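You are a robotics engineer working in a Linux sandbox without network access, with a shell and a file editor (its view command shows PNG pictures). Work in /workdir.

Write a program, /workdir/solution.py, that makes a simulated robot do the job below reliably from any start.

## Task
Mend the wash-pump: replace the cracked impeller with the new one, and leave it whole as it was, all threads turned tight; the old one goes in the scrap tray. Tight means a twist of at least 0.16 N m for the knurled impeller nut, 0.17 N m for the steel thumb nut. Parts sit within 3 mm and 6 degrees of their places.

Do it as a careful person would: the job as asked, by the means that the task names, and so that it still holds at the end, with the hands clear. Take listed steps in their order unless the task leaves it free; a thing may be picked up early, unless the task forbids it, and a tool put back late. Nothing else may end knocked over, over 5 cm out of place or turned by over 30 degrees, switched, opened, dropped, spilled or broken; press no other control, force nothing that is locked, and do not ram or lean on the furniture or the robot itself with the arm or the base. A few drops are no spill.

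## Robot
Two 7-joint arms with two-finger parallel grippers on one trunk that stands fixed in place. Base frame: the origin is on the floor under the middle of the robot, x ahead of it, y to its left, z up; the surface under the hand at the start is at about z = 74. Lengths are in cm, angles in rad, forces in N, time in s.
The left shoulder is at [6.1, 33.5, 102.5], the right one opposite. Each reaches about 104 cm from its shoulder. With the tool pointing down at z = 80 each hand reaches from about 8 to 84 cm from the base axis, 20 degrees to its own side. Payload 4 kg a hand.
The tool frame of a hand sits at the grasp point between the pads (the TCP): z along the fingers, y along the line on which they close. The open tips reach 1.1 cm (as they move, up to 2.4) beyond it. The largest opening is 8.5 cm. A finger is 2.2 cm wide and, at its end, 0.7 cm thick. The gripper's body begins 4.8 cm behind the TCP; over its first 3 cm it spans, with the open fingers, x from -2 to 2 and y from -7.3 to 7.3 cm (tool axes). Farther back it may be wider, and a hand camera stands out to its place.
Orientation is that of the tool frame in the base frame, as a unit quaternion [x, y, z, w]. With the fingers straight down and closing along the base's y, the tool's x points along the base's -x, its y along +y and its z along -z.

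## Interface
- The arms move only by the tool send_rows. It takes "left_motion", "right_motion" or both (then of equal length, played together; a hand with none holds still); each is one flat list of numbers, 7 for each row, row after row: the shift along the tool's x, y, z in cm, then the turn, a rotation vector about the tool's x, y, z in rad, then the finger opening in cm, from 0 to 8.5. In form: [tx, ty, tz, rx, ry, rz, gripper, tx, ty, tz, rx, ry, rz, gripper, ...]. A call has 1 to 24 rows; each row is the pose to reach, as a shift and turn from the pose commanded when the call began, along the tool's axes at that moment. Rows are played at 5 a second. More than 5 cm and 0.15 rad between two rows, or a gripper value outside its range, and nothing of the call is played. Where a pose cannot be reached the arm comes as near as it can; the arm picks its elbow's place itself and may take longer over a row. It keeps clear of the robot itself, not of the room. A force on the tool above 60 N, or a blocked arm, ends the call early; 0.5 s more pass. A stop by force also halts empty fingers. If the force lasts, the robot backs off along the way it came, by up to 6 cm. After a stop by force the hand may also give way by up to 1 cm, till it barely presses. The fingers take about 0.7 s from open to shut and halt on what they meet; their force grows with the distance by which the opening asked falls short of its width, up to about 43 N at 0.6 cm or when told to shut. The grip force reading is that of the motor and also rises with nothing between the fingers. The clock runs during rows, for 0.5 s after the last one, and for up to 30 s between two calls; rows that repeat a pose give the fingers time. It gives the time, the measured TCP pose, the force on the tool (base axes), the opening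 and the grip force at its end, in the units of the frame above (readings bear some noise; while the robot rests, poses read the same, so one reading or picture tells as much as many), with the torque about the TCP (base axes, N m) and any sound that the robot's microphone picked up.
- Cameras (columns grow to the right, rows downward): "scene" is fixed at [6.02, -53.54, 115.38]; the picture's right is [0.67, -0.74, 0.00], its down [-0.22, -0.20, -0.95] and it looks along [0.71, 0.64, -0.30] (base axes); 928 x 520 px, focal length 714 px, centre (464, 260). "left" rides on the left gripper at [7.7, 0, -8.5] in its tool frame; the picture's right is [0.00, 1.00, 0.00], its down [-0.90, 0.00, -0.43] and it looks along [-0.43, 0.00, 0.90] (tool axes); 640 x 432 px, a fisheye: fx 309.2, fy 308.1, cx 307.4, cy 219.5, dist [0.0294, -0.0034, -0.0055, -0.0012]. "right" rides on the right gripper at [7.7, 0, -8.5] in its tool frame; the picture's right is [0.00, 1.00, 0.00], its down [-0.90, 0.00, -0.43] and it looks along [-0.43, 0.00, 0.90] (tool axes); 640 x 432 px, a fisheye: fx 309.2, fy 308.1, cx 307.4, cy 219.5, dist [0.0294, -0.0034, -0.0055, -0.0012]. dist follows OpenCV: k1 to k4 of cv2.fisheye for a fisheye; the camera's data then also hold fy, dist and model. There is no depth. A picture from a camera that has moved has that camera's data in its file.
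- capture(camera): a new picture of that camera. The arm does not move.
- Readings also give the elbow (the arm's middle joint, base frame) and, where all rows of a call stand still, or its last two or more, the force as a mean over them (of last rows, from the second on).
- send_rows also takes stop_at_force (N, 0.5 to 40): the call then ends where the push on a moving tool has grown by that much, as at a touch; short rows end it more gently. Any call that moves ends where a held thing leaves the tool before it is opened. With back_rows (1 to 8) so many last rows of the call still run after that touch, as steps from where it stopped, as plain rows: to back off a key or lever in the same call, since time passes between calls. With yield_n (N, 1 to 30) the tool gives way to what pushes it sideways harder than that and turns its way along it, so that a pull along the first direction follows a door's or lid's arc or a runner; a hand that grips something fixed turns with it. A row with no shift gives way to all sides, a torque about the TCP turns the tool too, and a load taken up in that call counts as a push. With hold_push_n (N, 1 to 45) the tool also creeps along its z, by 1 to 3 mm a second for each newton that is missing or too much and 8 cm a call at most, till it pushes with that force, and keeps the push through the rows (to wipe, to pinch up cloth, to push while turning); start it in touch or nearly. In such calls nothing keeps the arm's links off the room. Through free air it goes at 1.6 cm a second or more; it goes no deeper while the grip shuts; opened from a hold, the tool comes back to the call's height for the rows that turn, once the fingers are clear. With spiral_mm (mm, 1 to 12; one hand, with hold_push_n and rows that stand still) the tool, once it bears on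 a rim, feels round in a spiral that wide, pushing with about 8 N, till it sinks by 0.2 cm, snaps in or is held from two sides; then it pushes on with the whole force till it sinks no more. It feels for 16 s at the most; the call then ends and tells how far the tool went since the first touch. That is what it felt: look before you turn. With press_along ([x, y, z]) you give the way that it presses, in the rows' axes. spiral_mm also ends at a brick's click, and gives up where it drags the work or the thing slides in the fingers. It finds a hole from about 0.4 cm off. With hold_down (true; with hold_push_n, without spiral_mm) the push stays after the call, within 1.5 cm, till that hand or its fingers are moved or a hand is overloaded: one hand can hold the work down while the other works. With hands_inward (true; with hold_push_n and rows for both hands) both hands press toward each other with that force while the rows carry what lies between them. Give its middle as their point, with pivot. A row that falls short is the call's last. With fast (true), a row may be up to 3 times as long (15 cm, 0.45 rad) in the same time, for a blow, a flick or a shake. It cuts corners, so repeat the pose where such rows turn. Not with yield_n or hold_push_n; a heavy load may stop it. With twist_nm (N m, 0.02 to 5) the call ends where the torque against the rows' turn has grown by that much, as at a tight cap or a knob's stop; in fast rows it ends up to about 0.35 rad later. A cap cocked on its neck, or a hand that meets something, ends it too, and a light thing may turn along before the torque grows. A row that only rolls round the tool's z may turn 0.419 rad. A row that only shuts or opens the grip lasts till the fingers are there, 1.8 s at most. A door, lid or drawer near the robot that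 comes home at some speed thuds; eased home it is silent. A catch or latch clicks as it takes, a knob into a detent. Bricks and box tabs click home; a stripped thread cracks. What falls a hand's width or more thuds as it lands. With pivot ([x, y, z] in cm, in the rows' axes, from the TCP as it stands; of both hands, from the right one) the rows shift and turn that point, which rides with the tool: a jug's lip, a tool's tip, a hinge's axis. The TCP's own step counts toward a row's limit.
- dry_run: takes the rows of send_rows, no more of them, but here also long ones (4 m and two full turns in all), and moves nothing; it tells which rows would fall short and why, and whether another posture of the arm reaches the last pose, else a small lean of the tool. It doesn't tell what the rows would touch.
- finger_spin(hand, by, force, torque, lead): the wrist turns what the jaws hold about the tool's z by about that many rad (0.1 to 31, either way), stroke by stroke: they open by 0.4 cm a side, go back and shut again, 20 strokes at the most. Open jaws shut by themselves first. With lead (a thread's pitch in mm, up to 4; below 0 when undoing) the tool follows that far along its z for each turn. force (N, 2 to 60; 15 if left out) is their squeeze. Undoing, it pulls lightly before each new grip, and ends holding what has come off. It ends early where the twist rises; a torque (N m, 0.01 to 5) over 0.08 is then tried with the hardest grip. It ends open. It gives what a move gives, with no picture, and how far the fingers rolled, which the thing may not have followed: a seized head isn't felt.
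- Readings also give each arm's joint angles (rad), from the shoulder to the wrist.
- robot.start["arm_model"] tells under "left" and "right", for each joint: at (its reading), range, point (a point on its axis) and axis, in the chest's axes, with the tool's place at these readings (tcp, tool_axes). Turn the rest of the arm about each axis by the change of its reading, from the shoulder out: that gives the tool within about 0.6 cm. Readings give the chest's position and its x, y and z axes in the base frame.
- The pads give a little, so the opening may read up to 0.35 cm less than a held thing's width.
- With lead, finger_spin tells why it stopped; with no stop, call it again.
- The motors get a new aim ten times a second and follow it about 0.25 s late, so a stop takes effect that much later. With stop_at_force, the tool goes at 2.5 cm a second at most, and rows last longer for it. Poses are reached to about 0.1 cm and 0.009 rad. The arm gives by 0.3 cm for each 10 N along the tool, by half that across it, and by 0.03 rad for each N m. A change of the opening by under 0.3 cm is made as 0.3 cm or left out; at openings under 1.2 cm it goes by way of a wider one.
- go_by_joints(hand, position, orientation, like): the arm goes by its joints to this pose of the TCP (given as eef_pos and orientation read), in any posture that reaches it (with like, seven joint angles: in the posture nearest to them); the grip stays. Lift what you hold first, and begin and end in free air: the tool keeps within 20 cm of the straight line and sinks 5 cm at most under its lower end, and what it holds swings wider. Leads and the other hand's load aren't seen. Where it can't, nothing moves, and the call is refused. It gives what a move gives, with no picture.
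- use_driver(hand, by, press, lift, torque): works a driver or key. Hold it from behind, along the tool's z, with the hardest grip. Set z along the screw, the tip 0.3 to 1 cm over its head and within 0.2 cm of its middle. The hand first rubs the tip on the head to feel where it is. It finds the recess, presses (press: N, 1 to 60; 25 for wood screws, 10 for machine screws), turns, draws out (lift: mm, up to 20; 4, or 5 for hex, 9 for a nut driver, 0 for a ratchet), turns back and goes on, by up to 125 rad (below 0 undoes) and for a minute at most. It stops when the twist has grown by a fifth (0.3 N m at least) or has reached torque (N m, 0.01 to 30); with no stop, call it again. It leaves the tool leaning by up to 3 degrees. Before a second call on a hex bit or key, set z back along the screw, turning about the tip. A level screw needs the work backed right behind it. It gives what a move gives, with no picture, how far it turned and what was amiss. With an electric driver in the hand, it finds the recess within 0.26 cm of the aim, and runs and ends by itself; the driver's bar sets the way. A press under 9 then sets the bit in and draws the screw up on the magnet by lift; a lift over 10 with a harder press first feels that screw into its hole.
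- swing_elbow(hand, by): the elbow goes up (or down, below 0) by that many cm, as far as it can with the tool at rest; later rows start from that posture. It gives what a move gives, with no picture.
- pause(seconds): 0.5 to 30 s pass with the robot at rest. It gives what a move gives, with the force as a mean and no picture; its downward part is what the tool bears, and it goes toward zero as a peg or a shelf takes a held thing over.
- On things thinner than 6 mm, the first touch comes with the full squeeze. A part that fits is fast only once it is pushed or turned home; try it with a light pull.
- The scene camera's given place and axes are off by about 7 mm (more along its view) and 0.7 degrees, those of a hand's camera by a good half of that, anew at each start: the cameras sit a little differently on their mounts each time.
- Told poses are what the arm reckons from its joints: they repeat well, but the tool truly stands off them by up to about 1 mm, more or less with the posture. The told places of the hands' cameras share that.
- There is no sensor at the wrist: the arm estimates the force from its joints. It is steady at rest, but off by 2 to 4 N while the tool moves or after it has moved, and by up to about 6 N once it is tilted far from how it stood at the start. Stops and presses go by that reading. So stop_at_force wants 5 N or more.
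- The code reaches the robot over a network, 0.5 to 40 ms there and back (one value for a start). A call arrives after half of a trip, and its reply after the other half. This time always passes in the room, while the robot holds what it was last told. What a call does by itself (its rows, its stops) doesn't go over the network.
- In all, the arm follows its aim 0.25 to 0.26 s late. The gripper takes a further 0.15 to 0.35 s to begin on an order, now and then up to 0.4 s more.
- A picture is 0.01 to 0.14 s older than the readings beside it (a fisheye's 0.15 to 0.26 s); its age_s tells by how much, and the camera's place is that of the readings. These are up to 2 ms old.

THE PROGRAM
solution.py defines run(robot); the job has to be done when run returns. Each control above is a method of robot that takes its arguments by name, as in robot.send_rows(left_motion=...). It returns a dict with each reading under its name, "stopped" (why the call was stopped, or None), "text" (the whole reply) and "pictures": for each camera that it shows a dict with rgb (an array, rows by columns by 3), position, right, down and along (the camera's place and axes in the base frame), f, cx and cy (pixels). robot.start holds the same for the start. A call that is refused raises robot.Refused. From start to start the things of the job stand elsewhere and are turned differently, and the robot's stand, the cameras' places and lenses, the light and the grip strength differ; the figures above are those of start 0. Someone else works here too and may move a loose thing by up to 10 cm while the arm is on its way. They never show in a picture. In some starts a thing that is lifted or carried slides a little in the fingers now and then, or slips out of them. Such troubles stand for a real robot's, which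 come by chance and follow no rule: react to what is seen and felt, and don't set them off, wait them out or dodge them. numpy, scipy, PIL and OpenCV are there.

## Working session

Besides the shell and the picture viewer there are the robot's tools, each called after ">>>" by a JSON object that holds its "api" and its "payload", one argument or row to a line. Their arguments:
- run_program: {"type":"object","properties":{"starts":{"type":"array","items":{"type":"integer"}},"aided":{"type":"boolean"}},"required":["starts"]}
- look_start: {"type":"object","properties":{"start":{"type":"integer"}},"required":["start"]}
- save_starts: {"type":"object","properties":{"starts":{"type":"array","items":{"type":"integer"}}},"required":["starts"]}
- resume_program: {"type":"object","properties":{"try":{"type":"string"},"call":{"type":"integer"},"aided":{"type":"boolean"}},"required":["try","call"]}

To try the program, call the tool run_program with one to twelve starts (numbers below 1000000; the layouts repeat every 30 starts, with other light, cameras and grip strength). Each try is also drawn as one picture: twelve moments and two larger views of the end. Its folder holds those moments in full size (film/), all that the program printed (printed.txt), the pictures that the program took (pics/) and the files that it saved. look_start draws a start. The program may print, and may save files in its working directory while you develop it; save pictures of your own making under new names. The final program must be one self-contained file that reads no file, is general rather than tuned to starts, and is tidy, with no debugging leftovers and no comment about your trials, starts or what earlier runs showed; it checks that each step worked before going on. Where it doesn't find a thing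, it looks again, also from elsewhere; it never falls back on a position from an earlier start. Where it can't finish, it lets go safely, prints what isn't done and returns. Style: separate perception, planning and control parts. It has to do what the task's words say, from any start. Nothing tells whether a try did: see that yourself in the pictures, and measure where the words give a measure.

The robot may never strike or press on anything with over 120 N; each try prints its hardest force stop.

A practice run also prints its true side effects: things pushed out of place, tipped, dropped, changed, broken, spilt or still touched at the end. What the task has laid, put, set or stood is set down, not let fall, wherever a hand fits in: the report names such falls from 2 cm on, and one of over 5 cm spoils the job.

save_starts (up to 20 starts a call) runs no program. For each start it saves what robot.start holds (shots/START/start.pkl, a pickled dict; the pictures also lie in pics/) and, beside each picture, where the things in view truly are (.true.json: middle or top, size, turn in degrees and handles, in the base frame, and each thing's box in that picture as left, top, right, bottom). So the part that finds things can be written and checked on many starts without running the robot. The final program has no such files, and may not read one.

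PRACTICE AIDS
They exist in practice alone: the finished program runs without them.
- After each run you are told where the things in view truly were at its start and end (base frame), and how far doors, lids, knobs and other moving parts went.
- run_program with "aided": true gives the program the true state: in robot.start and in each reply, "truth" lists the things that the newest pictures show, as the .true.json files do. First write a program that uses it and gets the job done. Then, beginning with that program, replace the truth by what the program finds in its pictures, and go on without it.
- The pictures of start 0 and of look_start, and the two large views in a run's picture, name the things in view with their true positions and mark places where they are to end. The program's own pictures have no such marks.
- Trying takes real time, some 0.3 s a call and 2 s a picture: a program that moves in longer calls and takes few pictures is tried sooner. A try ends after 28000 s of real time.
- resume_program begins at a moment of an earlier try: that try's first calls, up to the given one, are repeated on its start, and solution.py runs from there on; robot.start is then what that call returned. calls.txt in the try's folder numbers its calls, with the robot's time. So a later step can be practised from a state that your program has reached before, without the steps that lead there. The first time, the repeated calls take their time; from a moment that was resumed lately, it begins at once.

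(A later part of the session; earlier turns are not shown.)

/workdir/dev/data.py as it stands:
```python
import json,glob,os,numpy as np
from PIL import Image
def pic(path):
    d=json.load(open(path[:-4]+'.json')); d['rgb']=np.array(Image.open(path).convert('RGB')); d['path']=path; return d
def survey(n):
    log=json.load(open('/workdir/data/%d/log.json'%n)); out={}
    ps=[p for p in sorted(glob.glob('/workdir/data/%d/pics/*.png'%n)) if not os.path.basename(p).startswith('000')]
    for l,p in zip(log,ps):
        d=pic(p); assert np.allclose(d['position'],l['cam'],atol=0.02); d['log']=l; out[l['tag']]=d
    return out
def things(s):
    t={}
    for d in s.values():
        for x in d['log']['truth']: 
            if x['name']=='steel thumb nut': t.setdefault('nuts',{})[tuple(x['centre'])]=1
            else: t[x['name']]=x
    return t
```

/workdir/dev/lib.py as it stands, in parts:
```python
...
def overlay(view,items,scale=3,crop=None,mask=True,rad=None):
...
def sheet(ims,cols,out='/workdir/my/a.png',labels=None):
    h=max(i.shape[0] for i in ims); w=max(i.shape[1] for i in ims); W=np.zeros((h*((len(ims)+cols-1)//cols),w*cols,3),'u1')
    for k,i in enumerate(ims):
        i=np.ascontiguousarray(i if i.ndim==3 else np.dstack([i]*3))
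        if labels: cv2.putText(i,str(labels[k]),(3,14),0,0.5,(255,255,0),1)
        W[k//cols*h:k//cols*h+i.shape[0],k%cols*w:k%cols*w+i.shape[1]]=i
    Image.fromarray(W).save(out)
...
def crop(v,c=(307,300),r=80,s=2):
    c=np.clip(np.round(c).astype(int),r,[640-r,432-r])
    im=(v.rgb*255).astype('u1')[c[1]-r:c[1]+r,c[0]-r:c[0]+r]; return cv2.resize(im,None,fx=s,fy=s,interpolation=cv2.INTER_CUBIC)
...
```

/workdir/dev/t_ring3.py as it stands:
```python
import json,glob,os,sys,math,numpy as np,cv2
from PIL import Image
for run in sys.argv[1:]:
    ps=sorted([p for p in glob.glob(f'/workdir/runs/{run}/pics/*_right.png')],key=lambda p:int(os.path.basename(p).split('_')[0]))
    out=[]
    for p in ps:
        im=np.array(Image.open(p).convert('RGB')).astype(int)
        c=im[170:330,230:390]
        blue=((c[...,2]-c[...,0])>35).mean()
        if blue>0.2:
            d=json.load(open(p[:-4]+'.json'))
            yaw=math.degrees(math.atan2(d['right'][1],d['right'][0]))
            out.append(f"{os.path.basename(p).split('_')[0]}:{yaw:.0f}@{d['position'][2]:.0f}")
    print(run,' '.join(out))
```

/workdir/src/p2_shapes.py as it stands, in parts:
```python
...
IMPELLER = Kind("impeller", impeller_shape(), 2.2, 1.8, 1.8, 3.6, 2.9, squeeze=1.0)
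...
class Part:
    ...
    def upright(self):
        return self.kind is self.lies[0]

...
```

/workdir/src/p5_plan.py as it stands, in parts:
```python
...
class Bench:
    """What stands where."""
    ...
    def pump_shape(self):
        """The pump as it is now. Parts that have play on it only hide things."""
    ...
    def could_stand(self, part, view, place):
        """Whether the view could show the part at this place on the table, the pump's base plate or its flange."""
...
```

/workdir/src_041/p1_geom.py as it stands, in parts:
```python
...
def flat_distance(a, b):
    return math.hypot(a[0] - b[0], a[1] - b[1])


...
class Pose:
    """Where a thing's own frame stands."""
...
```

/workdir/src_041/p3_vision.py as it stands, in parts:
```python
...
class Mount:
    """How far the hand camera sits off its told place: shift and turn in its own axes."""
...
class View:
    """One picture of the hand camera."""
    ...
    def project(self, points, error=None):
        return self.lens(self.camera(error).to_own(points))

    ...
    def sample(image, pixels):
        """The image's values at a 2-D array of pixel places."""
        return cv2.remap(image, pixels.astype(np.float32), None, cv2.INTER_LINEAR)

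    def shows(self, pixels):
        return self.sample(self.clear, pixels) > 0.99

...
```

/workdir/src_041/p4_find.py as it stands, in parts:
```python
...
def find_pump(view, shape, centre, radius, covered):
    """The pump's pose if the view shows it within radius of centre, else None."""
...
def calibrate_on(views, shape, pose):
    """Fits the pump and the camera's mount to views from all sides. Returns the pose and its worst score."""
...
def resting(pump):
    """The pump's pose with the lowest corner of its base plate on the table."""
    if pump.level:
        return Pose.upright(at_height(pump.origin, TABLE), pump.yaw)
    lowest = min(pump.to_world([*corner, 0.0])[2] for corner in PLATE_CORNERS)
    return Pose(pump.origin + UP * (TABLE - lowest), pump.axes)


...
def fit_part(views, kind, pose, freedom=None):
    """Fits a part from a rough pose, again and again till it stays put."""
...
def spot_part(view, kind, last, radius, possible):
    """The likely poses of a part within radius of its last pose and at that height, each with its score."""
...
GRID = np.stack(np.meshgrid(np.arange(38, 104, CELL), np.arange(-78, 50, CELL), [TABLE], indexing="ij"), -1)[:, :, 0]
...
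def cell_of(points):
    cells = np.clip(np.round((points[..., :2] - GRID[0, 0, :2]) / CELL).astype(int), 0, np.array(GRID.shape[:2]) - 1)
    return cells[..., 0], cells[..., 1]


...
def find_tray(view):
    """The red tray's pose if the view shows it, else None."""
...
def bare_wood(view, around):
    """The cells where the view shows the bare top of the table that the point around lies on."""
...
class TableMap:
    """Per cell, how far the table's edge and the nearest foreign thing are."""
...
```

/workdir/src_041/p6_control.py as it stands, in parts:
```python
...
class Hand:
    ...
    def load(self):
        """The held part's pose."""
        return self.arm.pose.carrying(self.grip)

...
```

```bash
cd /workdir; cat src/p3_vision.py; sed -n 66,100p dev/lib.py
```

```text
# ----------------------------------------------------------------------------
# Perception: pictures, and fitting a known shape to their edges
# ----------------------------------------------------------------------------

class Mount:
    """How far the hand camera sits off its told place: shift and turn in its own axes."""

    SPREAD = np.array([0.4, 0.4, 0.4, 0.008, 0.008, 0.008])

    def __init__(self):
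        self.error = np.zeros(6)


class View:
    """One picture of the hand camera."""

    def __init__(self, picture, opening, mount):
        self.mount = mount
        self.told = Pose(picture["position"], Rotation.from_matrix(
            np.array([picture["right"], picture["down"], picture["along"]]).T).as_matrix())
        self.focal = np.float32([picture["f"], picture["fy"]])
        self.centre = np.float32([picture["cx"], picture["cy"]])
        self.distortion = np.float32([*picture["dist"][::-1], 1.0])
        self.rgb = cv2.GaussianBlur(np.asarray(picture["rgb"], np.float32) / 255, (0, 0), 0.7)
        lab = cv2.cvtColor(self.rgb, cv2.COLOR_RGB2Lab) * np.float32([1, 1.5, 1.5])
        self.slope_u = cv2.Sobel(lab, -1, 1, 0, scale=1 / 8)
        self.slope_v = cv2.Sobel(lab, -1, 0, 1, scale=1 / 8)
        self.clear = self._clear_of_fingers(opening)

    @cached_property
    def grain(self):
        """Which way the edges run around each pixel, as the doubled angle of their normal."""
        uu, vv, uv = ((a * b).sum(2) for a, b in ((self.slope_u,) * 2, (self.slope_v,) * 2,
                                                 (self.slope_u, self.slope_v)))
        field = np.dstack([uu - vv, 2 * uv]) * (self.clear / (uu + vv + 16))[..., None]
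        return cv2.GaussianBlur(field, (0, 0), 1.2)

    def lens(self, rays):
        off_axis = np.hypot(rays[..., 0], rays[..., 1]) + 1e-9
        angle = np.minimum(np.arctan2(off_axis, rays[..., 2]), 1.5)
        bent = angle * np.polyval(self.distortion, angle ** 2)
        return rays[..., :2] * (bent / off_axis)[..., None] * self.focal + self.centre

    def _clear_of_fingers(self, opening):
        """Mask of the pixels that show the room."""
        mask = np.zeros(self.rgb.shape[:2], np.uint8)
        cv2.circle(mask, tuple(int(c) for c in self.centre), 335, 1, -1)
        mask[:3] = mask[-35:] = mask[:, :3] = mask[:, -3:] = 0
        inner, tip = opening / 2 - 0.35, finger_reach(opening) + 0.3
        for side in (-1, 1):
            for outline in ([(inner, tip), (inner + 1.5, tip), (inner + 2.0, -1.5), (inner, -1.5)],
                            [(inner, 0.0), (inner + 3.2, 0.0), (7.8, -4.5), (min(inner, 1.5), -4.5)]):
                corners = np.array([(x, side * y, z) for y, z in outline for x in (-2.0, 1.5)])
                pixels = self.lens((corners - CAMERA_PLACE) @ CAMERA_AXES)
                cv2.fillConvexPoly(mask, cv2.convexHull(pixels.astype(np.int32)), 0)
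        return mask.astype(np.float32)

    def camera(self, error=None):
        error = self.mount.error if error is None else error
        return Pose(self.told.to_world(error[:3]), self.told.axes @ rotation(error[3:]))

    def project(self, points, error=None):
        return self.lens(self.camera(error).to_own(points))

    @staticmethod
    def sample(image, pixels):
        """The image's values at a 2-D array of pixel places."""
        return cv2.remap(image, pixels.astype(np.float32), None, cv2.INTER_LINEAR)

    def shows(self, pixels):
        return self.sample(self.clear, pixels) > 0.99

    def nearest_edges(self, pixels, normals, reach):
        """Offset along each normal to the likeliest edge, and that edge's strength (0 to 1)."""
        offsets = np.arange(-reach - 1.0, reach + 1.25, 0.5)
        places = pixels[:, None] + offsets[None, :, None] * normals[:, None]
        du, dv = self.sample(self.slope_u, places), self.sample(self.slope_v, places)
        nu, nv = normals[:, 0, None, None], normals[:, 1, None, None]
        across = ((du * nu + dv * nv) ** 2).sum(2)
        along = ((du * nv - dv * nu) ** 2).sum(2)
        slope = np.sqrt(np.maximum(across - along, 0))
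        before, here, after = slope[:, :-2], slope[:, 1:-1], slope[:, 2:]
        strength = np.where((here > before) & (here >= after), here ** 2 / (here ** 2 + 9.0), 0)
        best = np.argmax(strength * here ** 0.25 * np.exp(-(offsets[1:-1] / reach) ** 2), axis=1)
        rows = np.arange(len(pixels))
        a, b, c = before[rows, best], here[rows, best], after[rows, best]
        between = np.clip(0.25 * (c - a) / np.maximum(2 * b - a - c, 1e-6), -0.25, 0.25)
        return offsets[1:-1][best] + between, strength[rows, best]


class Match:
    """A shape's visible edge points in one view, each paired with the picture's nearest edge."""

    def __init__(self, view, shape, pose, reach):
        self.view = view
        points, tangents = shape.seen_from(pose.to_own(view.camera().origin))
        pixels = view.project(pose.to_world(points))
        run = view.project(pose.to_world(points + 0.02 * tangents)) - pixels
        normals = run[:, ::-1] * [1, -1] / (np.linalg.norm(run, axis=1, keepdims=True) + 1e-9)
        shown = view.shows(pixels[None])[0]
        self.points, self.pixels, self.normals = points[shown], pixels[shown], normals[shown]
        self.offsets = self.strength = np.zeros(0)
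        if shown.any():
            self.offsets, self.strength = view.nearest_edges(self.pixels, self.normals, reach)

    def weights(self, scale):
        return self.strength / (1 + (self.offsets / scale) ** 2) ** 2

    def shift(self, pose, error=None):
        """How far the points move along their normals with another pose or mount."""
        moved = self.view.project(pose.to_world(self.points), error)
        return ((moved - self.pixels) * self.normals).sum(1)


ON_TABLE = np.array([3.0, 3.0, 0.0, 0.0, 0.0, 0.0])
TURNING = np.array([3.0, 3.0, 0.0, 0.0, 0.0, 0.3])
TIPPING = np.array([3.0, 3.0, 0.0, 0.2, 0.2, 0.3])
ON_SEAT = np.array([0.05, 0.05, 0.3, 0.0, 0.0, 0.0])
FREE = np.array([3.0, 3.0, 1.0, 0.2, 0.2, 0.3])


def fit_shape(views, shape, pose, freedom, reaches=(8, 5, 3, 2, 2), calibrate=False):
    """Moves pose (within freedom) till the shape's edges lie on those of the views.

    With calibrate the camera's mount is estimated too. Returns the pose and the
    share of the visible outline that the pictures confirm.
    """
    mount = views[0].mount
    spread = np.concatenate([freedom, Mount.SPREAD * calibrate])
    free = np.flatnonzero(spread)
    for reach in reaches:
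        normal = np.diag(1 / spread[free] ** 2)
        right = -np.concatenate([np.zeros(6), mount.error])[free] / spread[free] ** 2
        for view in views:
            match = Match(view, shape, pose, reach)
            probes = np.eye(12)[free] * 1e-3
            slopes = np.array([match.shift(pose.nudged(p[:6]), mount.error + p[6:]) for p in probes]) * 1e3
            weighted = slopes * match.weights(0.6 * reach)
            normal += weighted @ slopes.T
            right += weighted @ match.offsets
        step = np.zeros(12)
        step[free] = np.linalg.solve(normal, right)
        pose = pose.nudged(step[:6])
        mount.error = mount.error + step[6:]
    return pose, agreement(views, shape, pose)


def agreement(views, shape, pose):
    votes = np.concatenate([Match(view, shape, pose, 2).weights(1.8) for view in views])
    return votes.sum() / max(len(votes), 0.25 * len(views) * shape.size)


def evidence(view, shape, origins, axes, most_points):
    """A quick, lenient score of the shape at each of many origins."""
    typical = Pose(origins.mean(0), axes)
    points, tangents = shape.seen_from(typical.to_own(view.camera().origin))
    pick = np.linspace(0, len(points) - 1, min(most_points, len(points))).astype(int)
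    camera = view.camera()
    places = camera.to_own(origins).astype(np.float32)[:, None]
    turn = (axes.T @ camera.axes).astype(np.float32)
    rays = places + points[pick].astype(np.float32) @ turn
    pixels = view.lens(rays)
    run = view.lens(rays + 0.05 * tangents[pick].astype(np.float32) @ turn) - pixels
    du, dv = run[..., 0], run[..., 1]
    grain = view.sample(view.grain, pixels)
    return ((grain[..., 0] * (dv * dv - du * du) - grain[..., 1] * 2 * du * dv) / (du * du + dv * dv + 1e-9)).mean(1)


def likely_places(view, shape, centre, radius, count, axes=np.eye(3), most_points=36):
    """The best few origins for a shape with these axes within radius of centre."""
    step = max(0.01 * np.linalg.norm(view.camera().origin - centre), radius / 150)
    span = np.arange(-radius, radius + step, step)
    grid = centre + np.stack([*np.meshgrid(span, span, indexing="ij"), np.zeros((len(span),) * 2)], -1)
    score = np.array([evidence(view, shape, row, axes, most_points) for row in grid], np.float32)
    peak = score >= cv2.dilate(score, np.ones((7, 7), np.uint8))
    return grid[peak][np.argsort(-score[peak])[:count]]


def likely_turns(view, shape, place, pivot, tilts, count):
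    """The best few poses of a shape that has its point pivot where an upright one at place has it."""
    poses = [Pose(place + pivot - axes @ pivot, axes)
             for axes in (rotation(tilt) @ rotation(UP * yaw)
                          for tilt in tilts for yaw in np.arange(0, 2 * math.pi, 0.1))]
    scores = [evidence(view, shape, pose.origin[None], pose.axes, 250)[0] for pose in poses]
    return [poses[i] for i in np.argsort(scores)[::-1][:count]]
def runviews(run,calls,mount=None):
    """views of a traced run by call number"""
    mount=mount or Mount(); op={}
    for l in open('/workdir/runs/%s/rows.txt'%run):
        w=l.split(); op[int(w[0])]=float(w[w.index('op')+1])
    ps=sorted((p for p in glob.glob('/workdir/runs/%s/pics/*_right.png'%run) if not os.path.basename(p).startswith('000')),key=lambda p:int(os.path.basename(p).split('_')[0]))
    cs=[int(l.split()[0]) for l in open('/workdir/runs/%s/trace.txt'%run) if ' pic ' in l]
    return [View(pic(ps[cs.index(c)]),op[c-1],mount) for c in calls]
def piccalls(run): return [int(l.split()[0]) for l in open('/workdir/runs/%s/trace.txt'%run) if ' pic ' in l]
def crop(v,c=(307,300),r=80,s=2):
    c=np.clip(np.round(c).astype(int),r,[640-r,432-r])
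    im=(v.rgb*255).astype('u1')[c[1]-r:c[1]+r,c[0]-r:c[0]+r]; return cv2.resize(im,None,fx=s,fy=s,interpolation=cv2.INTER_CUBIC)
def runmount(run):
    l=[l for l in open('/workdir/runs/%s/trace.txt'%run) if ' mount ' in l][-1]; m=Mount(); m.error=np.array([float(x) for x in l.split(' mount ')[1].strip('[] \n').split()]); return m
def resviews(run,calls,mount=None):
    """views of a resumed traced run by call number"""
    mount=mount or Mount(); op={}
    for l in open('/workdir/runs/%s/rows.txt'%run):
        w=l.split(); op[int(w[0])]=float(w[w.index('op')+1])
    ps=sorted(glob.glob('/workdir/runs/%s/pics/*_right.png'%run),key=lambda p:int(os.path.basename(p).split('_')[0])); cs=piccalls(run)
    ps=ps[len(ps)-len(cs):]
    return [View(pic(ps[cs.index(c)]),op[c-1],mount) for c in calls]
```

```bash
cd /workdir; sed -n 196,212p src/p5_plan.py; grep -n "WIDE_OPEN =" src/*.py; cat > dev/t_137.py <<'EOF'
exec(open('/workdir/dev/lib.py').read())
run='041_start137'
ps=sorted(glob.glob(f'/workdir/runs/{run}/pics/*_right.png'))[1:]
m=Mount(); V=[View(pic(p),8.5,m) for p in ps]
b=Bench()
pose=find_pump(V[1],b.pump_shape(),np.array([65,-9,74.]),14,True)
pose,sc=calibrate_on(V[2:6],b.pump_shape(),resting(pose)); b.pump=pose
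print(pose.origin,sc,m.error.round(3))
b.tray=next(filter(None,(find_tray(v) for v in V)))
b.table=TableMap(V[:6],pose.origin,[(pose.origin,13.0),(b.tray.origin,10.0)])
true=Pose.upright([54.7,-36.7,74.0])
print('to_edge',b.table.to_edge[cell_of(true.origin)],'clutter',b.table.to_clutter[cell_of(true.origin)])
ims=[]
for p,v in zip(ps,V):
    po,s=fit_part([v],IMPELLER,true)
    possible=partial(b.could_stand,b.new_impeller)
    sp=spot_part(v,IMPELLER,pose,45.0,possible)
    near=[(q.origin[:2].round(1),round(s_,2)) for q,s_ in sp if flat_distance(q.origin,true.origin)<2]
    print(os.path.basename(p),po.origin.round(2),round(s,2),b.could_stand(b.new_impeller,v,true.origin),near)
    ims.append(overlay(v,[(IMPELLER.shape,po)],scale=5,rad=28))
sheet(ims,6)
EOF
python3 dev/t_137.py
```

```text
    def could_stand(self, part, view, place):
        """Whether the view could show the part at this place on the table, the pump's base plate or its flange."""
        x, y, z = self.pump.to_own(place)
        over_plate = (np.abs([x, y]) < PLATE_CORNERS[2]).all()
        if place[2] < TABLE + 0.1:
            borne = min(self.table.to_edge[cell_of(place)], self.table.to_clutter[cell_of(place)]) > 0
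            borne &= not (over_plate and self.pump.level)
            borne &= abs(max(abs(self.tray.to_own(place)[:2]) - TRAY_CORNERS[2]) + 0.3) > 1.1
        else:
            borne = over_plate if z < 1.0 else part.kind.width / 2 < math.hypot(x, y) < 7.2
        if not borne or any(other.covers(place) for other in self.loose(part)):
            return False
        top = self.pump.to_own(place + UP * part.kind.height)
        return not self.pump_shape().hidden(top[None], self.pump.to_own(view.camera().origin))[0]

    def carry_way(self, kind, grip, ends, stances):
        """The hand's poses, row by row, on the way where a fall would do least harm: low, and over bare table."""
src/p5_plan.py:15:WIDE_OPEN = 8.5
[65.30938582 -8.9972507  74.        ] 0.6673668730508212 [ 0.014  0.03  -0.159  0.005  0.001  0.005]
to_edge 0.0 clutter 31.27876
007_right.png [ 54.53 -36.69  74.  ] 0.77 False []
011_right.png [ 54.33 -36.82  74.  ] 0.55 False []
014_right.png [ 54.39 -36.79  74.  ] 0.49 False []
018_right.png [ 54.61 -36.72  74.  ] 0.44 False []
021_right.png [ 54.25 -36.84  74.  ] 0.6 False []
025_right.png [ 54.7 -36.7  74. ] 0.0 False []
030_right.png [ 54.51 -36.69  74.  ] 0.78 False []
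034_right.png [ 54.39 -36.93  74.  ] 0.58 False []
038_right.png [ 54.36 -36.39  74.  ] 0.41 False []
041_right.png [ 54.34 -36.79  74.  ] 0.6 False []
045_right.png [ 54.24 -36.85  74.  ] 0.66 False []
048_right.png [ 54.49 -36.57  74.  ] 0.69 False []
```

View /workdir/my/a.png

```text
read_image /workdir/my/a.png failed: ret.returncode=1, ret.stderr=b'convert: the picture is 19200x4320 pixels; each side may be at most 4096\n'
```

```bash
cd /workdir; cat > dev/t_137b.py <<'EOF'
exec(open('/workdir/dev/lib.py').read())
run='041_start137'
ps=sorted(glob.glob(f'/workdir/runs/{run}/pics/*_right.png'))[1:]
m=Mount(); V=[View(pic(p),8.5,m) for p in ps]
m.error=np.array([0.014,0.03,-0.159,0.005,0.001,0.005])
around=np.array([65.3,-9,74.]); T=TableMap(V[:6],around,[(around,13.0),(np.array([64.3,12,74]),10.0)])
ims=[]
def show(im): return cv2.resize(np.ascontiguousarray(im[::-1,::-1]),None,fx=1.9,fy=1.9,interpolation=cv2.INTER_NEAREST)
for v in V[:6]:
    px=v.project(GRID); im=(v.sample(v.rgb,px)*255*v.shows(px)[...,None]).astype('u1').copy()
    bw=bare_wood(v,around).astype('u1')
    c,_=cv2.findContours(bw,cv2.RETR_LIST,cv2.CHAIN_APPROX_NONE); cv2.drawContours(im,c,-1,(0,255,0),1)
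    c,_=cv2.findContours((T.to_edge>0).astype('u1'),cv2.RETR_LIST,cv2.CHAIN_APPROX_NONE); cv2.drawContours(im,c,-1,(255,0,255),1)
    ims.append(show(im))
sheet(ims,3)
EOF
python3 dev/t_137b.py; grep -n "to_edge\|to_clutter\|table.clutter" src/*.py; cat dev/t_map.py | head -30
```

```text
src/p4_find.py:213:        self.to_edge = cv2.distanceTransform(top, cv2.DIST_L2, 5) * CELL
src/p4_find.py:214:        self.to_clutter = np.minimum(cv2.distanceTransform(1 - clutter, cv2.DIST_L2, 5) * CELL, 99)
src/p5_plan.py:183:            things += [(x, y, 1.0, TABLE + 27) for x, y, _ in self.table.clutter]
src/p5_plan.py:194:        return self.table is None or point[2] > TABLE + 27 or self.table.to_clutter[cell_of(point)] > HAND_RADIUS
src/p5_plan.py:201:            borne = min(self.table.to_edge[cell_of(place)], self.table.to_clutter[cell_of(place)]) > 0
src/p5_plan.py:229:            astray = (gaps[:, -1].min(1) < 0.3) | (self.table.to_edge[cell_of(way)] < 4.0)
src/p5_plan.py:230:            barred = (self.table.to_clutter[cell_of(places)] < body[:, 3] + 0.5).any(1)
src/p5_plan.py:328:        fits = self.table.to_edge > min(radius + 2.0, 6.0) - slack / 2
src/p5_plan.py:329:        fits &= self.table.to_clutter > max(radius + 2.0, 7.0)
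src/p5_plan.py:340:        cost = from_seat - 1.2 * np.minimum(self.table.to_edge, radius + 6.0)
src/p5_plan.py:362:            if self.table.to_edge[cell_of(place)] > 5.0 and all(
src/p5_plan.py:383:        fits = cells_near(SHOULDER, reach) & (self.table.to_edge > 8.0 - slack)
src/p5_plan.py:386:            fits &= self.table.to_edge[cell_of(GRID + sideways)] > 0.9 - slack
src/p5_plan.py:387:        fits &= self.table.to_clutter > 14.0 - slack
exec(open('/workdir/dev/lib.py').read())
CELL=0.3
xs=np.arange(40,95,CELL); ys=np.arange(-70,40,CELL)
P=np.stack([*np.meshgrid(xs,ys,indexing='ij'),np.full((len(xs),len(ys)),74.)],-1)
def bare(v):
    px=v.project(P); shown=v.shows(px); lg=np.log(v.sample(v.rgb,px)+0.03)
    tint=np.dstack([lg[...,0]-lg[...,1],lg[...,1]-lg[...,2]]); light=lg[...,1]
    core=shown&(P[...,0]>57)&(P[...,0]<76)&(P[...,1]>-35)&(P[...,1]<15)&(tint.sum(2)>0.2)
    wood=np.median(tint[core],0); lw=np.median(light[core])
    off=(tint-wood); k=wood/np.linalg.norm(wood)
    sat=tint@k/np.linalg.norm(wood); hue=tint@[k[1],-k[0]]
    rough=np.sqrt(cv2.Sobel(light,-1,1,0,scale=1/8)**2+cv2.Sobel(light,-1,0,1,scale=1/8)**2)
    return shown,sat,hue,light-lw,rough
ims=[]
for n in map(int,sys.argv[1:]):
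    s=survey(n); m=Mount(); v=View(s['s1' if n%2 else 's2'],8.5,m); sh,sat,hue,l,r=bare(v)
    u=lambda a:np.clip(a*255,0,255).astype('u1')[::-1,::-1]
    ims+=[u(v.sample(v.rgb,v.project(P))),u(sat/2),u(hue*2+.5),u(l/2+.5),u(r*15)]
sheet(ims,5)
```

View /workdir/my/a.png

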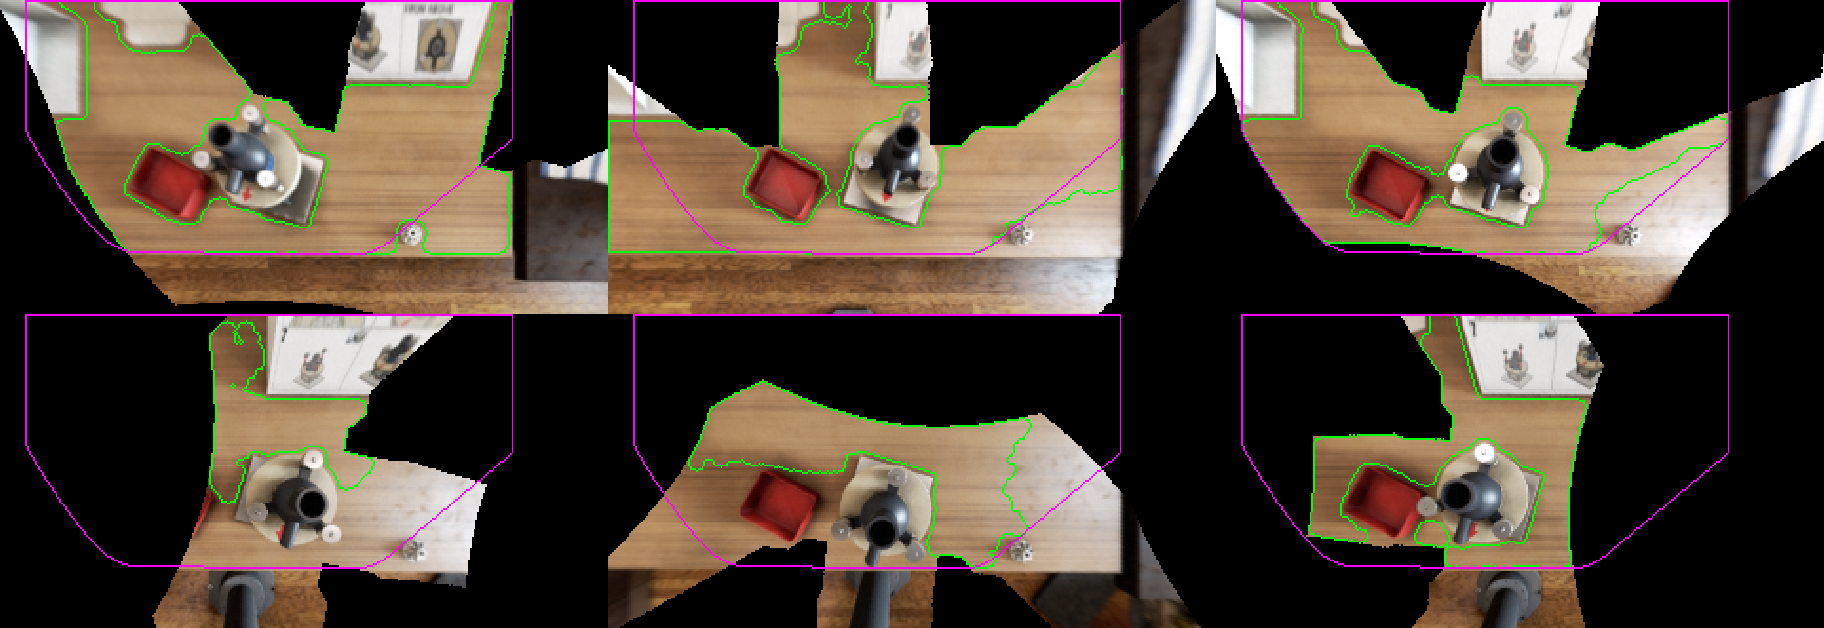

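```bash
cd /workdir; nproc; ls runs | wc -l; for r in runs/*; do n=$(ls $r/pics 2>/dev/null | grep -c right.png); f=$(ls $r/pics 2>/dev/null | grep right.png | sort -n | sed -n 2p); [ "$n" -ge 7 ] && [ "$f" = "007_right.png" ] && echo -n "$(basename $r) "; done; echo; sed -n 322,400p src/p5_plan.py
```

```text
2
159
010_start10 012_start25 012_start27 012_start29 015_start0 015_start13 015_start19 015_start27 016_start1 016_start19 016_start5 017_start0 017_start13 017_start25 017_start26 017_start28 017_start3 017_start4 017_start6 017_start7 023_start0 023_start10 023_start11 023_start13 023_start14 023_start15 023_start17 023_start19 023_start28 023_start5 023_start6 027_start31 027_start47 027_start48 027_start51 027_start52 027_start53 027_start54 027_start55 027_start57 027_start59 031_start1 031_start10 031_start11 031_start14 031_start15 031_start24 031_start26 031_start4 031_start5 034_start1 034_start11 034_start14 034_start15 034_start21 034_start24 034_start26 034_start4 034_start5 036_start21 037_start1 037_start14 038_start120 038_start121 038_start122 038_start123 038_start124 038_start127 038_start128 038_start130 038_start131 041_start132 041_start133 041_start134 041_start135 041_start136 041_start137 041_start138 041_start139 041_start141 041_start142 041_start143 
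    def in_tray(self, point):
        return (abs(self.tray.to_own(point)[:2]) < TRAY_CORNERS[2]).all()

    def free_places(self, part, pump, berths, keep_off=(), slack=0.0):
        """The places where the part can stand, those near its seat and clear of the table's edge first."""
        radius = part.kind.radius
        fits = self.table.to_edge > min(radius + 2.0, 6.0) - slack / 2
        fits &= self.table.to_clutter > max(radius + 2.0, 7.0)
        fits &= cells_near(SHOULDER, PART_REACH) & ~cells_near(pump.origin, max(12.5, radius + 8.5))
        fits &= distance_to_box(pump, PLATE_CORNERS[2]) > max(radius + 1.5, 3.5) - slack / 2
        fits &= distance_to_box(self.tray, TRAY_CORNERS[2]) > max(radius + 1.5, 4.0) - slack / 2
        for other in self.parts:
            place = berths.get(other) if other.pose is None else other.pose.origin
            if other is not part and place is not None:
                fits &= ~cells_near(place, radius + other.kind.radius + 2.5 - slack)
        for place, distance in keep_off:
            fits &= ~cells_near(place, distance)
        from_seat = np.linalg.norm(GRID[..., :2] - pump.to_world(part.seat)[:2], axis=2)
        cost = from_seat - 1.2 * np.minimum(self.table.to_edge, radius + 6.0)
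        return GRID[fits][np.argsort(cost[fits])]

    def berth_for(self, part):
        """Where to put a part down: if possible with room round the hand, and off the berths kept for the others."""
        choices = [self.free_places(part, self.pump, berths, self.spoilt, slack)
                   for berths, slack in product((self.berths, {}), (0.0, TIGHT))]
        things = self.obstacles(but=part)

        def roomy(place):
            tcp = place + UP * part.kind.grip
            return any(clearance(tcp, stance, part.kind.gap, things) > 0.5 for stance in upright_stances(place))

        for place in chain(filter(roomy, chain(*choices[:2])), *choices):
            return place
        raise Failure(f"there is no room for the {part.name}")

    def tipping_place(self, part):
        """A free place, and a nearly level stance with room behind it. It points aslant, to keep the wrist bent."""
        things = self.obstacles()
        for place, aslant in product(self.free_places(part, self.pump, {}, self.spoilt, TIGHT), (0.9, -0.9, 0.6, -0.6)):
            stance = Stance.pitched(camera_outward(place) + aslant, TIPPING_PITCH)
            if self.table.to_edge[cell_of(place)] > 5.0 and all(
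                    clearance(place + UP * TIPPING_HEIGHT, way, part.kind.gap, things) > 0.5
                    for way in (stance, Stance(stance.yaw))):
                return place, stance
        raise Failure(f"there is no room to turn the {part.name} over")

    def lay_out(self, pump, slack=TIGHT):
        """A berth for each part that comes off, or None if they do not all find one with up to that slack."""
        for tried in sorted({0.0, slack}):
            berths = {}
            for part in sorted(self.kept, key=lambda part: -part.kind.radius):
                places = self.free_places(part, pump, berths, slack=tried)
                if not len(places):
                    break
                berths[part] = places[0]
            else:
                return berths
        return None

    def pump_places(self, reach, slack):
        """The cells within reach where the pump can stand."""
        fits = cells_near(SHOULDER, reach) & (self.table.to_edge > 8.0 - slack)
        for corner in PLATE_CORNERS:
            sideways = self.pump.axes @ [*corner, 0] * [0, 1, 0]
            fits &= self.table.to_edge[cell_of(GRID + sideways)] > 0.9 - slack
        fits &= self.table.to_clutter > 14.0 - slack
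        fits &= distance_to_box(self.tray, TRAY_CORNERS[2]) > PUMP_RADIUS + 1.0 - slack
        if self.new_impeller.pose is not None:
            around = Pose.upright(self.new_impeller.pose.origin, self.pump.yaw)
            fits &= ~cells_near(around.origin, 13.2 - slack) & (distance_to_box(around, PLATE_CORNERS[2]) > 4.5 - slack)
        if not self.pump.level:
            raised_side = self.pump.origin - 5.5 * heading(bearing(self.pump.axes[:, 2]))
            fits &= ~cells_near(raised_side, 15.0 - slack)
        return fits

    def nearest_first(self, cells):
        return sorted(GRID[::2, ::3][cells[::2, ::3]], key=lambda place: flat_distance(place, self.pump.origin))

    def pump_stands_well(self):
```

```bash
cd /workdir; grep -n "^TIGHT" src/*.py; cat > dev/t_maps_cache.py <<'EOF'
exec(open('/workdir/dev/lib.py').read())
import pickle
from multiprocessing import Pool
runs={}
for r in sorted(os.listdir('/workdir/runs')):
    ps=sorted(glob.glob(f'/workdir/runs/{r}/pics/*_right.png'),key=lambda p:int(os.path.basename(p).split('_')[0]))[1:7]
    if len(ps)==6 and int(r[:3])>=17 and int(os.path.basename(ps[5]).split('_')[0])<32 and int(os.path.basename(ps[0]).split('_')[0])<10:
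        runs[int(r.split('start')[1])]=ps
def work(s):
    cv2.setNumThreads(1)
    ps=runs[s]; m=Mount(); V=[View(pic(p),8.5,m) for p in ps]; b=Bench()
    pose=next(filter(None,(find_pump(v,b.pump_shape(),v.told.origin+[10,0,0],26,True) for v in V)),None)
    if pose is None: return s,None
    pose,sc=calibrate_on(V[2:6],b.pump_shape(),resting(pose))
    tray=next(filter(None,(find_tray(v) for v in V)),None)
    if tray is None: return s,None
    return s,dict(ps=ps,pump=(pose.origin,pose.axes),tray=(tray.origin,tray.axes),mount=m.error,score=sc)
with Pool(2) as p: out=dict(p.map(work,sorted(runs)))
print(len(out),[s for s,v in out.items() if v is None or v['score']<0.5])
pickle.dump({s:v for s,v in out.items() if v},open('/workdir/my/maps.pkl','wb'))
EOF
time OMP_NUM_THREADS=1 OPENBLAS_NUM_THREADS=1 python3 dev/t_maps_cache.py
```

```text
src/p5_plan.py:17:TIGHT = 1.2                 # by so much the gaps between berths may shrink where room is short
59 [16, 19, 50, 136, 139]
real	2m43.679s
user	4m37.936s
sys	0m1.656s
```

```bash
cd /workdir; cat > dev/t_maps.py <<'EOF'
exec(open('/workdir/dev/lib.py').read())
import pickle
from multiprocessing import Pool
D=pickle.load(open('/workdir/my/maps.pkl','rb'))
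def work(s):
    cv2.setNumThreads(1)
    d=D[s]; m=Mount(); m.error=d['mount']; V=[View(pic(p),8.5,m) for p in d['ps']]
    T=TableMap(V,d['pump'][0],[(d['pump'][0],13.0),(d['tray'][0],10.0)])
    st=[]
    for v in V[:2]:
        px=v.project(GRID); st.append((v.sample(v.rgb,px),v.shows(px)))
    im=np.where(st[1][1][...,None],st[1][0],st[0][0]*st[0][1][...,None]); im=(im*255).astype('u1').copy()
    for mask,col in ((T.to_edge>0,(255,0,255)),(T.to_clutter==0,(0,255,255))):
        c,_=cv2.findContours(mask.astype('u1'),cv2.RETR_LIST,cv2.CHAIN_APPROX_NONE); cv2.drawContours(im,c,-1,col,2)
    return cv2.resize(np.ascontiguousarray(im[::-1,::-1]),None,fx=0.75,fy=0.75,interpolation=cv2.INTER_AREA),(T.to_edge>0)
S=sorted(D)
with Pool(2) as p: out=p.map(work,S)
sheet([o[0] for o in out],8,labels=S)
EOF
time OMP_NUM_THREADS=1 python3 dev/t_maps.py
```

```text
real	0m7.878s
user	0m12.829s
sys	0m0.567s
```

View /workdir/my/a.png

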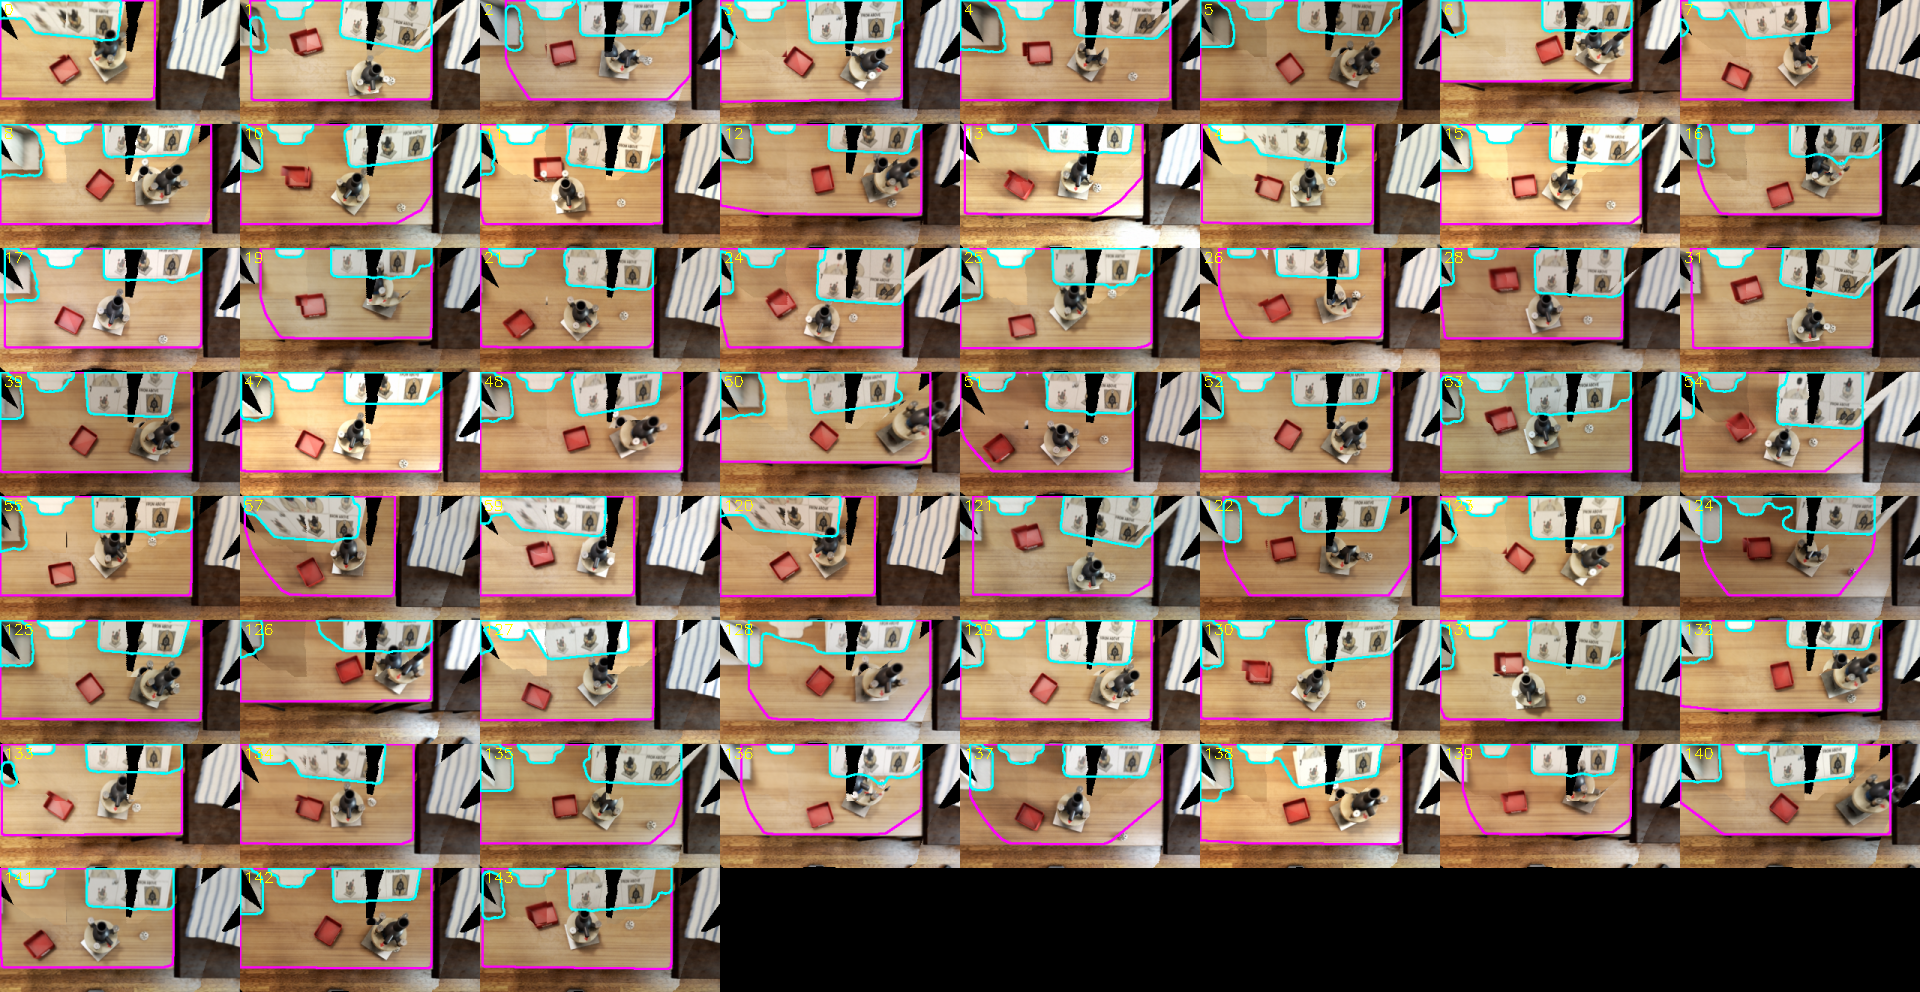

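```bash
cd /workdir; python3 dev/t_ring3.py 041_start132 041_start133; ls runs/041_start132/pics | grep right.png | sed 's/_right.png//' | sort -n | tr '\n' ' '; echo; grep capture runs/041_start132/calls.txt | awk '{print $1}' | tr '\n' ' '; sed -n 1,150p src/p6_control.py | grep -n "def " ; sed -n 159,191p src/p6_control.py; sed -n 243,290p src/p6_control.py
```

```text
041_start132 329:5@97 341:5@89 603:5@89 616:5@99 652:5@90 670:5@89 678:5@99 688:5@96
041_start133 309:8@97 324:8@89 595:-22@89 611:-22@99 618:-22@96
000 007 011 014 018 021 025 029 056 059 063 066 072 151 158 224 231 303 308 323 329 341 347 404 408 424 428 441 448 454 462 468 472 482 491 495 510 598 603 616 652 656 659 662 665 670 678 688 693 706 713 717 736 831 836 848 935 941 952 1046 1050 1071 1074 1077 1080 1083 1086 1089 1092 
6 9 12 15 18 21 24 45 48 51 54 59 125 131 190 197 264 268 283 288 300 305 359 363 378 382 395 401 407 415 421 425 434 443 447 462 547 551 564 599 603 606 609 612 617 624 634 639 652 659 663 681 774 779 791 876 881 892 984 988 1009 1012 1015 1018 1021 1024 1027 1030 17:    def __init__(self, robot, side):
24:    def _read(self, name):
28:    def position(self):
32:    def pose(self):
36:    def stance(self):
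46:    def wrist_flipped(self):
51:    def opening(self):
55:    def weight(self):
60:    def twist(self):
64:    def _play(self, steps, opening=None, touch=None):
75:    def follow(self, way, opening=None):
81:    def move(self, point, stance, opening=None, step=4.0):
88:    def settle(self, point, stance, opening=None, within=0.06):
98:    def shift(self, vector, step=2.0, touch=None):
108:    def grip(self, opening):
111:    def roll(self, angle, press=0.0):
118:    def swing_elbow(self, by):
121:    def unwind(self, point, roll):
129:    def look(self):
139:    def __init__(self, arm, bench):
147:    def load(self):
    def travel(self, point, stance, opening=None):
        """Goes to a pose over the top of whatever stands on the way, and turns only where there is room."""
        arm, bench = self.arm, self.bench
        if arm.wrist_flipped:
            arm.unwind(REST_PLACE, 0.0)
        if flat_distance(arm.position, point) > 1.0 or abs(stance.yaw - arm.stance.yaw) > 0.1:
            hang = self.part.kind.grip + self.part.kind.overlap if self.part else FINGERTIP
            level = bench.highest_along(arm.position, point, HAND_RADIUS) + hang + 1.5
            start, end = (at_height(place, max(level, place[2])) for place in (arm.position, point))
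            first = arm.stance
            for place in (start, drawn_in(start, bench.room_to_turn)):
                if np.linalg.norm(place - arm.position) > 0.4:
                    arm.move(drawn_in(place, first.reaches), first)
            arm.move(drawn_in(drawn_in(end, bench.room_to_turn), stance.reaches), stance, opening)
            if flat_distance(drawn_in(end, stance.reaches), arm.position) > 1.0:
                arm.move(drawn_in(end, stance.reaches), stance)
        arm.settle(point, stance, opening, within=0.3)
        self.check_hold()

    def stance_for(self, place):
        """The present stance, turned about the vertical so as to put the held part down at this place."""
        now = self.arm.stance
        stances = [now.turned(angle) for angle in np.arange(-21, 22) * math.pi / 12]
        return self.bench.leaving_stance(self.part.kind, self.grip, stances, place, now.yaw)

    def bring(self, foot, stance):
        """Carries the held part, slowly and low, till its foot is at this point."""
        arm, point = self.arm, foot - stance.axes @ self.grip.origin
        if flat_distance(arm.position, point) > 1.0:
            arm.follow(self.bench.carry_way(self.part.kind, self.grip, (arm.position, point), (arm.stance, stance)))
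        arm.settle(point, stance)
        self.check_hold()

            if self.arm.weight < 9.0:
                return
            self.arm.shift(-UP * 0.35)

    def lower_onto(self, height):
        """Lowers the held part till it touches. Returns how far above that height its lowest point stays."""
        kind = self.part.kind

        def gap():
            return self.load.origin[2] - kind.radius * math.sin(self.load.tilt) - height

        for _ in range(2):
            self.arm.shift(-UP * max(gap() + 0.55, 0.3), step=0.25, touch=self.TOUCH)
            self.check_hold()
            if gap() < 0.2:
                break
        return gap()

    def turn_nut(self, way):
        """One stroke of the wrist with the nut in the fingers. Tells whether the hand kept to the nut's axis."""
        nut = self.part
        axis = self.bench.seat_of(nut).origin
        angle = self.arm.stance.yaw - stroke_start(axis, -way).yaw
        nut.turns -= self.arm.roll(angle, press=0.1 if way > 0 else 0.0) / (2 * math.pi)
        self.check_hold()
        return flat_distance(self.arm.position, axis) < 0.22

    def wind_back(self, nut, way):
        """With open fingers round the nut, gets ready for the next stroke."""
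        seat = self.bench.seat_of(nut)
        stance = stroke_start(seat.origin, way)
        self.arm.roll(self.arm.stance.yaw - stance.yaw)
        self.arm.settle(grasp_point(seat, nut.kind, stance), stance)

    def pulls_free(self):
        """Whether the held nut follows a light pull."""
        self.arm.shift(UP * 0.38)
        if self.arm.position[2] > self.free_height + 0.23:
            return True
        self.arm.shift(-UP * 0.38)
        return False

    def feel_twist(self):
        """Turns clockwise in small steps. Returns the torque after each, and whether it pried the jaws wider."""
        twists, openings = [], [self.arm.opening]
        for _ in range(13):
            self.arm.roll(0.1)
            twists.append(self.arm.twist)
```

```bash
cd /workdir; sed -n 545,640p runs/041_start132/calls.txt | awk '{printf "%s:%s:%s ", $1,$2,substr($4,1,3)}'; echo; python3 - <<'EOF'
from PIL import Image,ImageDraw
import json
ns=[329,341,603,616,652,670,678,688]
W=Image.new('RGB',(4*480,2*480))
for i,n in enumerate(ns):
    a=Image.open(f'runs/041_start132/pics/{n}_right.png').crop((147,100,467,420)).resize((480,480),Image.LANCZOS); ImageDraw.Draw(a).text((3,3),str(n),fill=(255,255,0)); W.paste(a,((i%4)*480,(i//4)*480))
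    print(n,json.load(open(f'runs/041_start132/pics/{n}_right.json'))['position'])
W.save('my/a132.png')
EOF
```

```text
545:1012.8:sen 546:1013.8:pau 547:1013.8:cap 548:1017.5:sen 549:1018.6:sen 550:1019.7:pau 551:1019.7:cap 552:1020.5:sen 553:1023.4:sen 554:1024.3:sen 555:1025.0:sen 556:1025.7:sen 557:1027.5:sen 558:1028.6:sen 559:1032.6:sen 560:1033.3:sen 561:1034.0:sen 562:1034.8:sen 563:1035.8:pau 564:1035.8:cap 565:1037.3:sen 566:1038.1:sen 567:1038.8:sen 568:1039.5:sen 569:1044.1:sen 570:1045.3:sen 571:1047.8:sen 572:1048.5:sen 573:1053.0:sen 574:1054.3:sen 575:1056.8:sen 576:1057.5:sen 577:1061.9:sen 578:1063.1:sen 579:1065.5:sen 580:1066.2:sen 581:1066.9:sen 582:1067.7:sen 583:1072.1:sen 584:1073.4:sen 585:1075.7:sen 586:1076.4:sen 587:1077.2:sen 588:1077.9:sen 589:1082.4:sen 590:1083.5:sen 591:1085.9:sen 592:1090.0:sen 593:1090.7:sen 594:1094.2:sen 595:1095.4:sen 596:1096.5:sen 597:1097.4:sen 598:1098.5:pau 599:1098.5:cap 600:1099.6:sen 601:1101.6:sen 602:1102.6:pau 603:1102.6:cap 604:1105.4:sen 605:1106.4:pau 606:1106.4:cap 607:1109.2:sen 608:1110.2:pau 609:1110.2:cap 610:1113.1:sen 611:1114.1:pau 612:1114.1:cap 613:1118.8:sen 614:1120.5:sen 615:1121.7:sen 616:1122.7:pau 617:1122.7:cap 618:1125.7:sen 619:1127.0:sen 620:1128.1:sen 621:1132.1:sen 622:1132.9:sen 623:1133.9:pau 624:1133.9:cap 625:1134.7:sen 626:1135.4:sen 627:1136.1:sen 628:1136.8:sen 629:1141.4:sen 630:1142.1:sen 631:1143.8:sen 632:1145.6:sen 633:1146.7:pau 634:1146.7:cap 635:1147.7:sen 636:1149.9:sen 637:1151.0:sen 638:1152.0:pau 639:1152.1:cap 640:1152.8:sen 
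329 [67.22, -19.8, 97.01]
341 [64.84, -7.65, 89.48]
603 [64.88, -7.58, 89.49]
616 [67.25, -19.81, 99.21]
652 [64.91, -7.45, 89.86]
670 [64.93, -7.46, 89.48]
678 [67.25, -19.79, 99.14]
688 [67.4, -19.89, 96.48]
```

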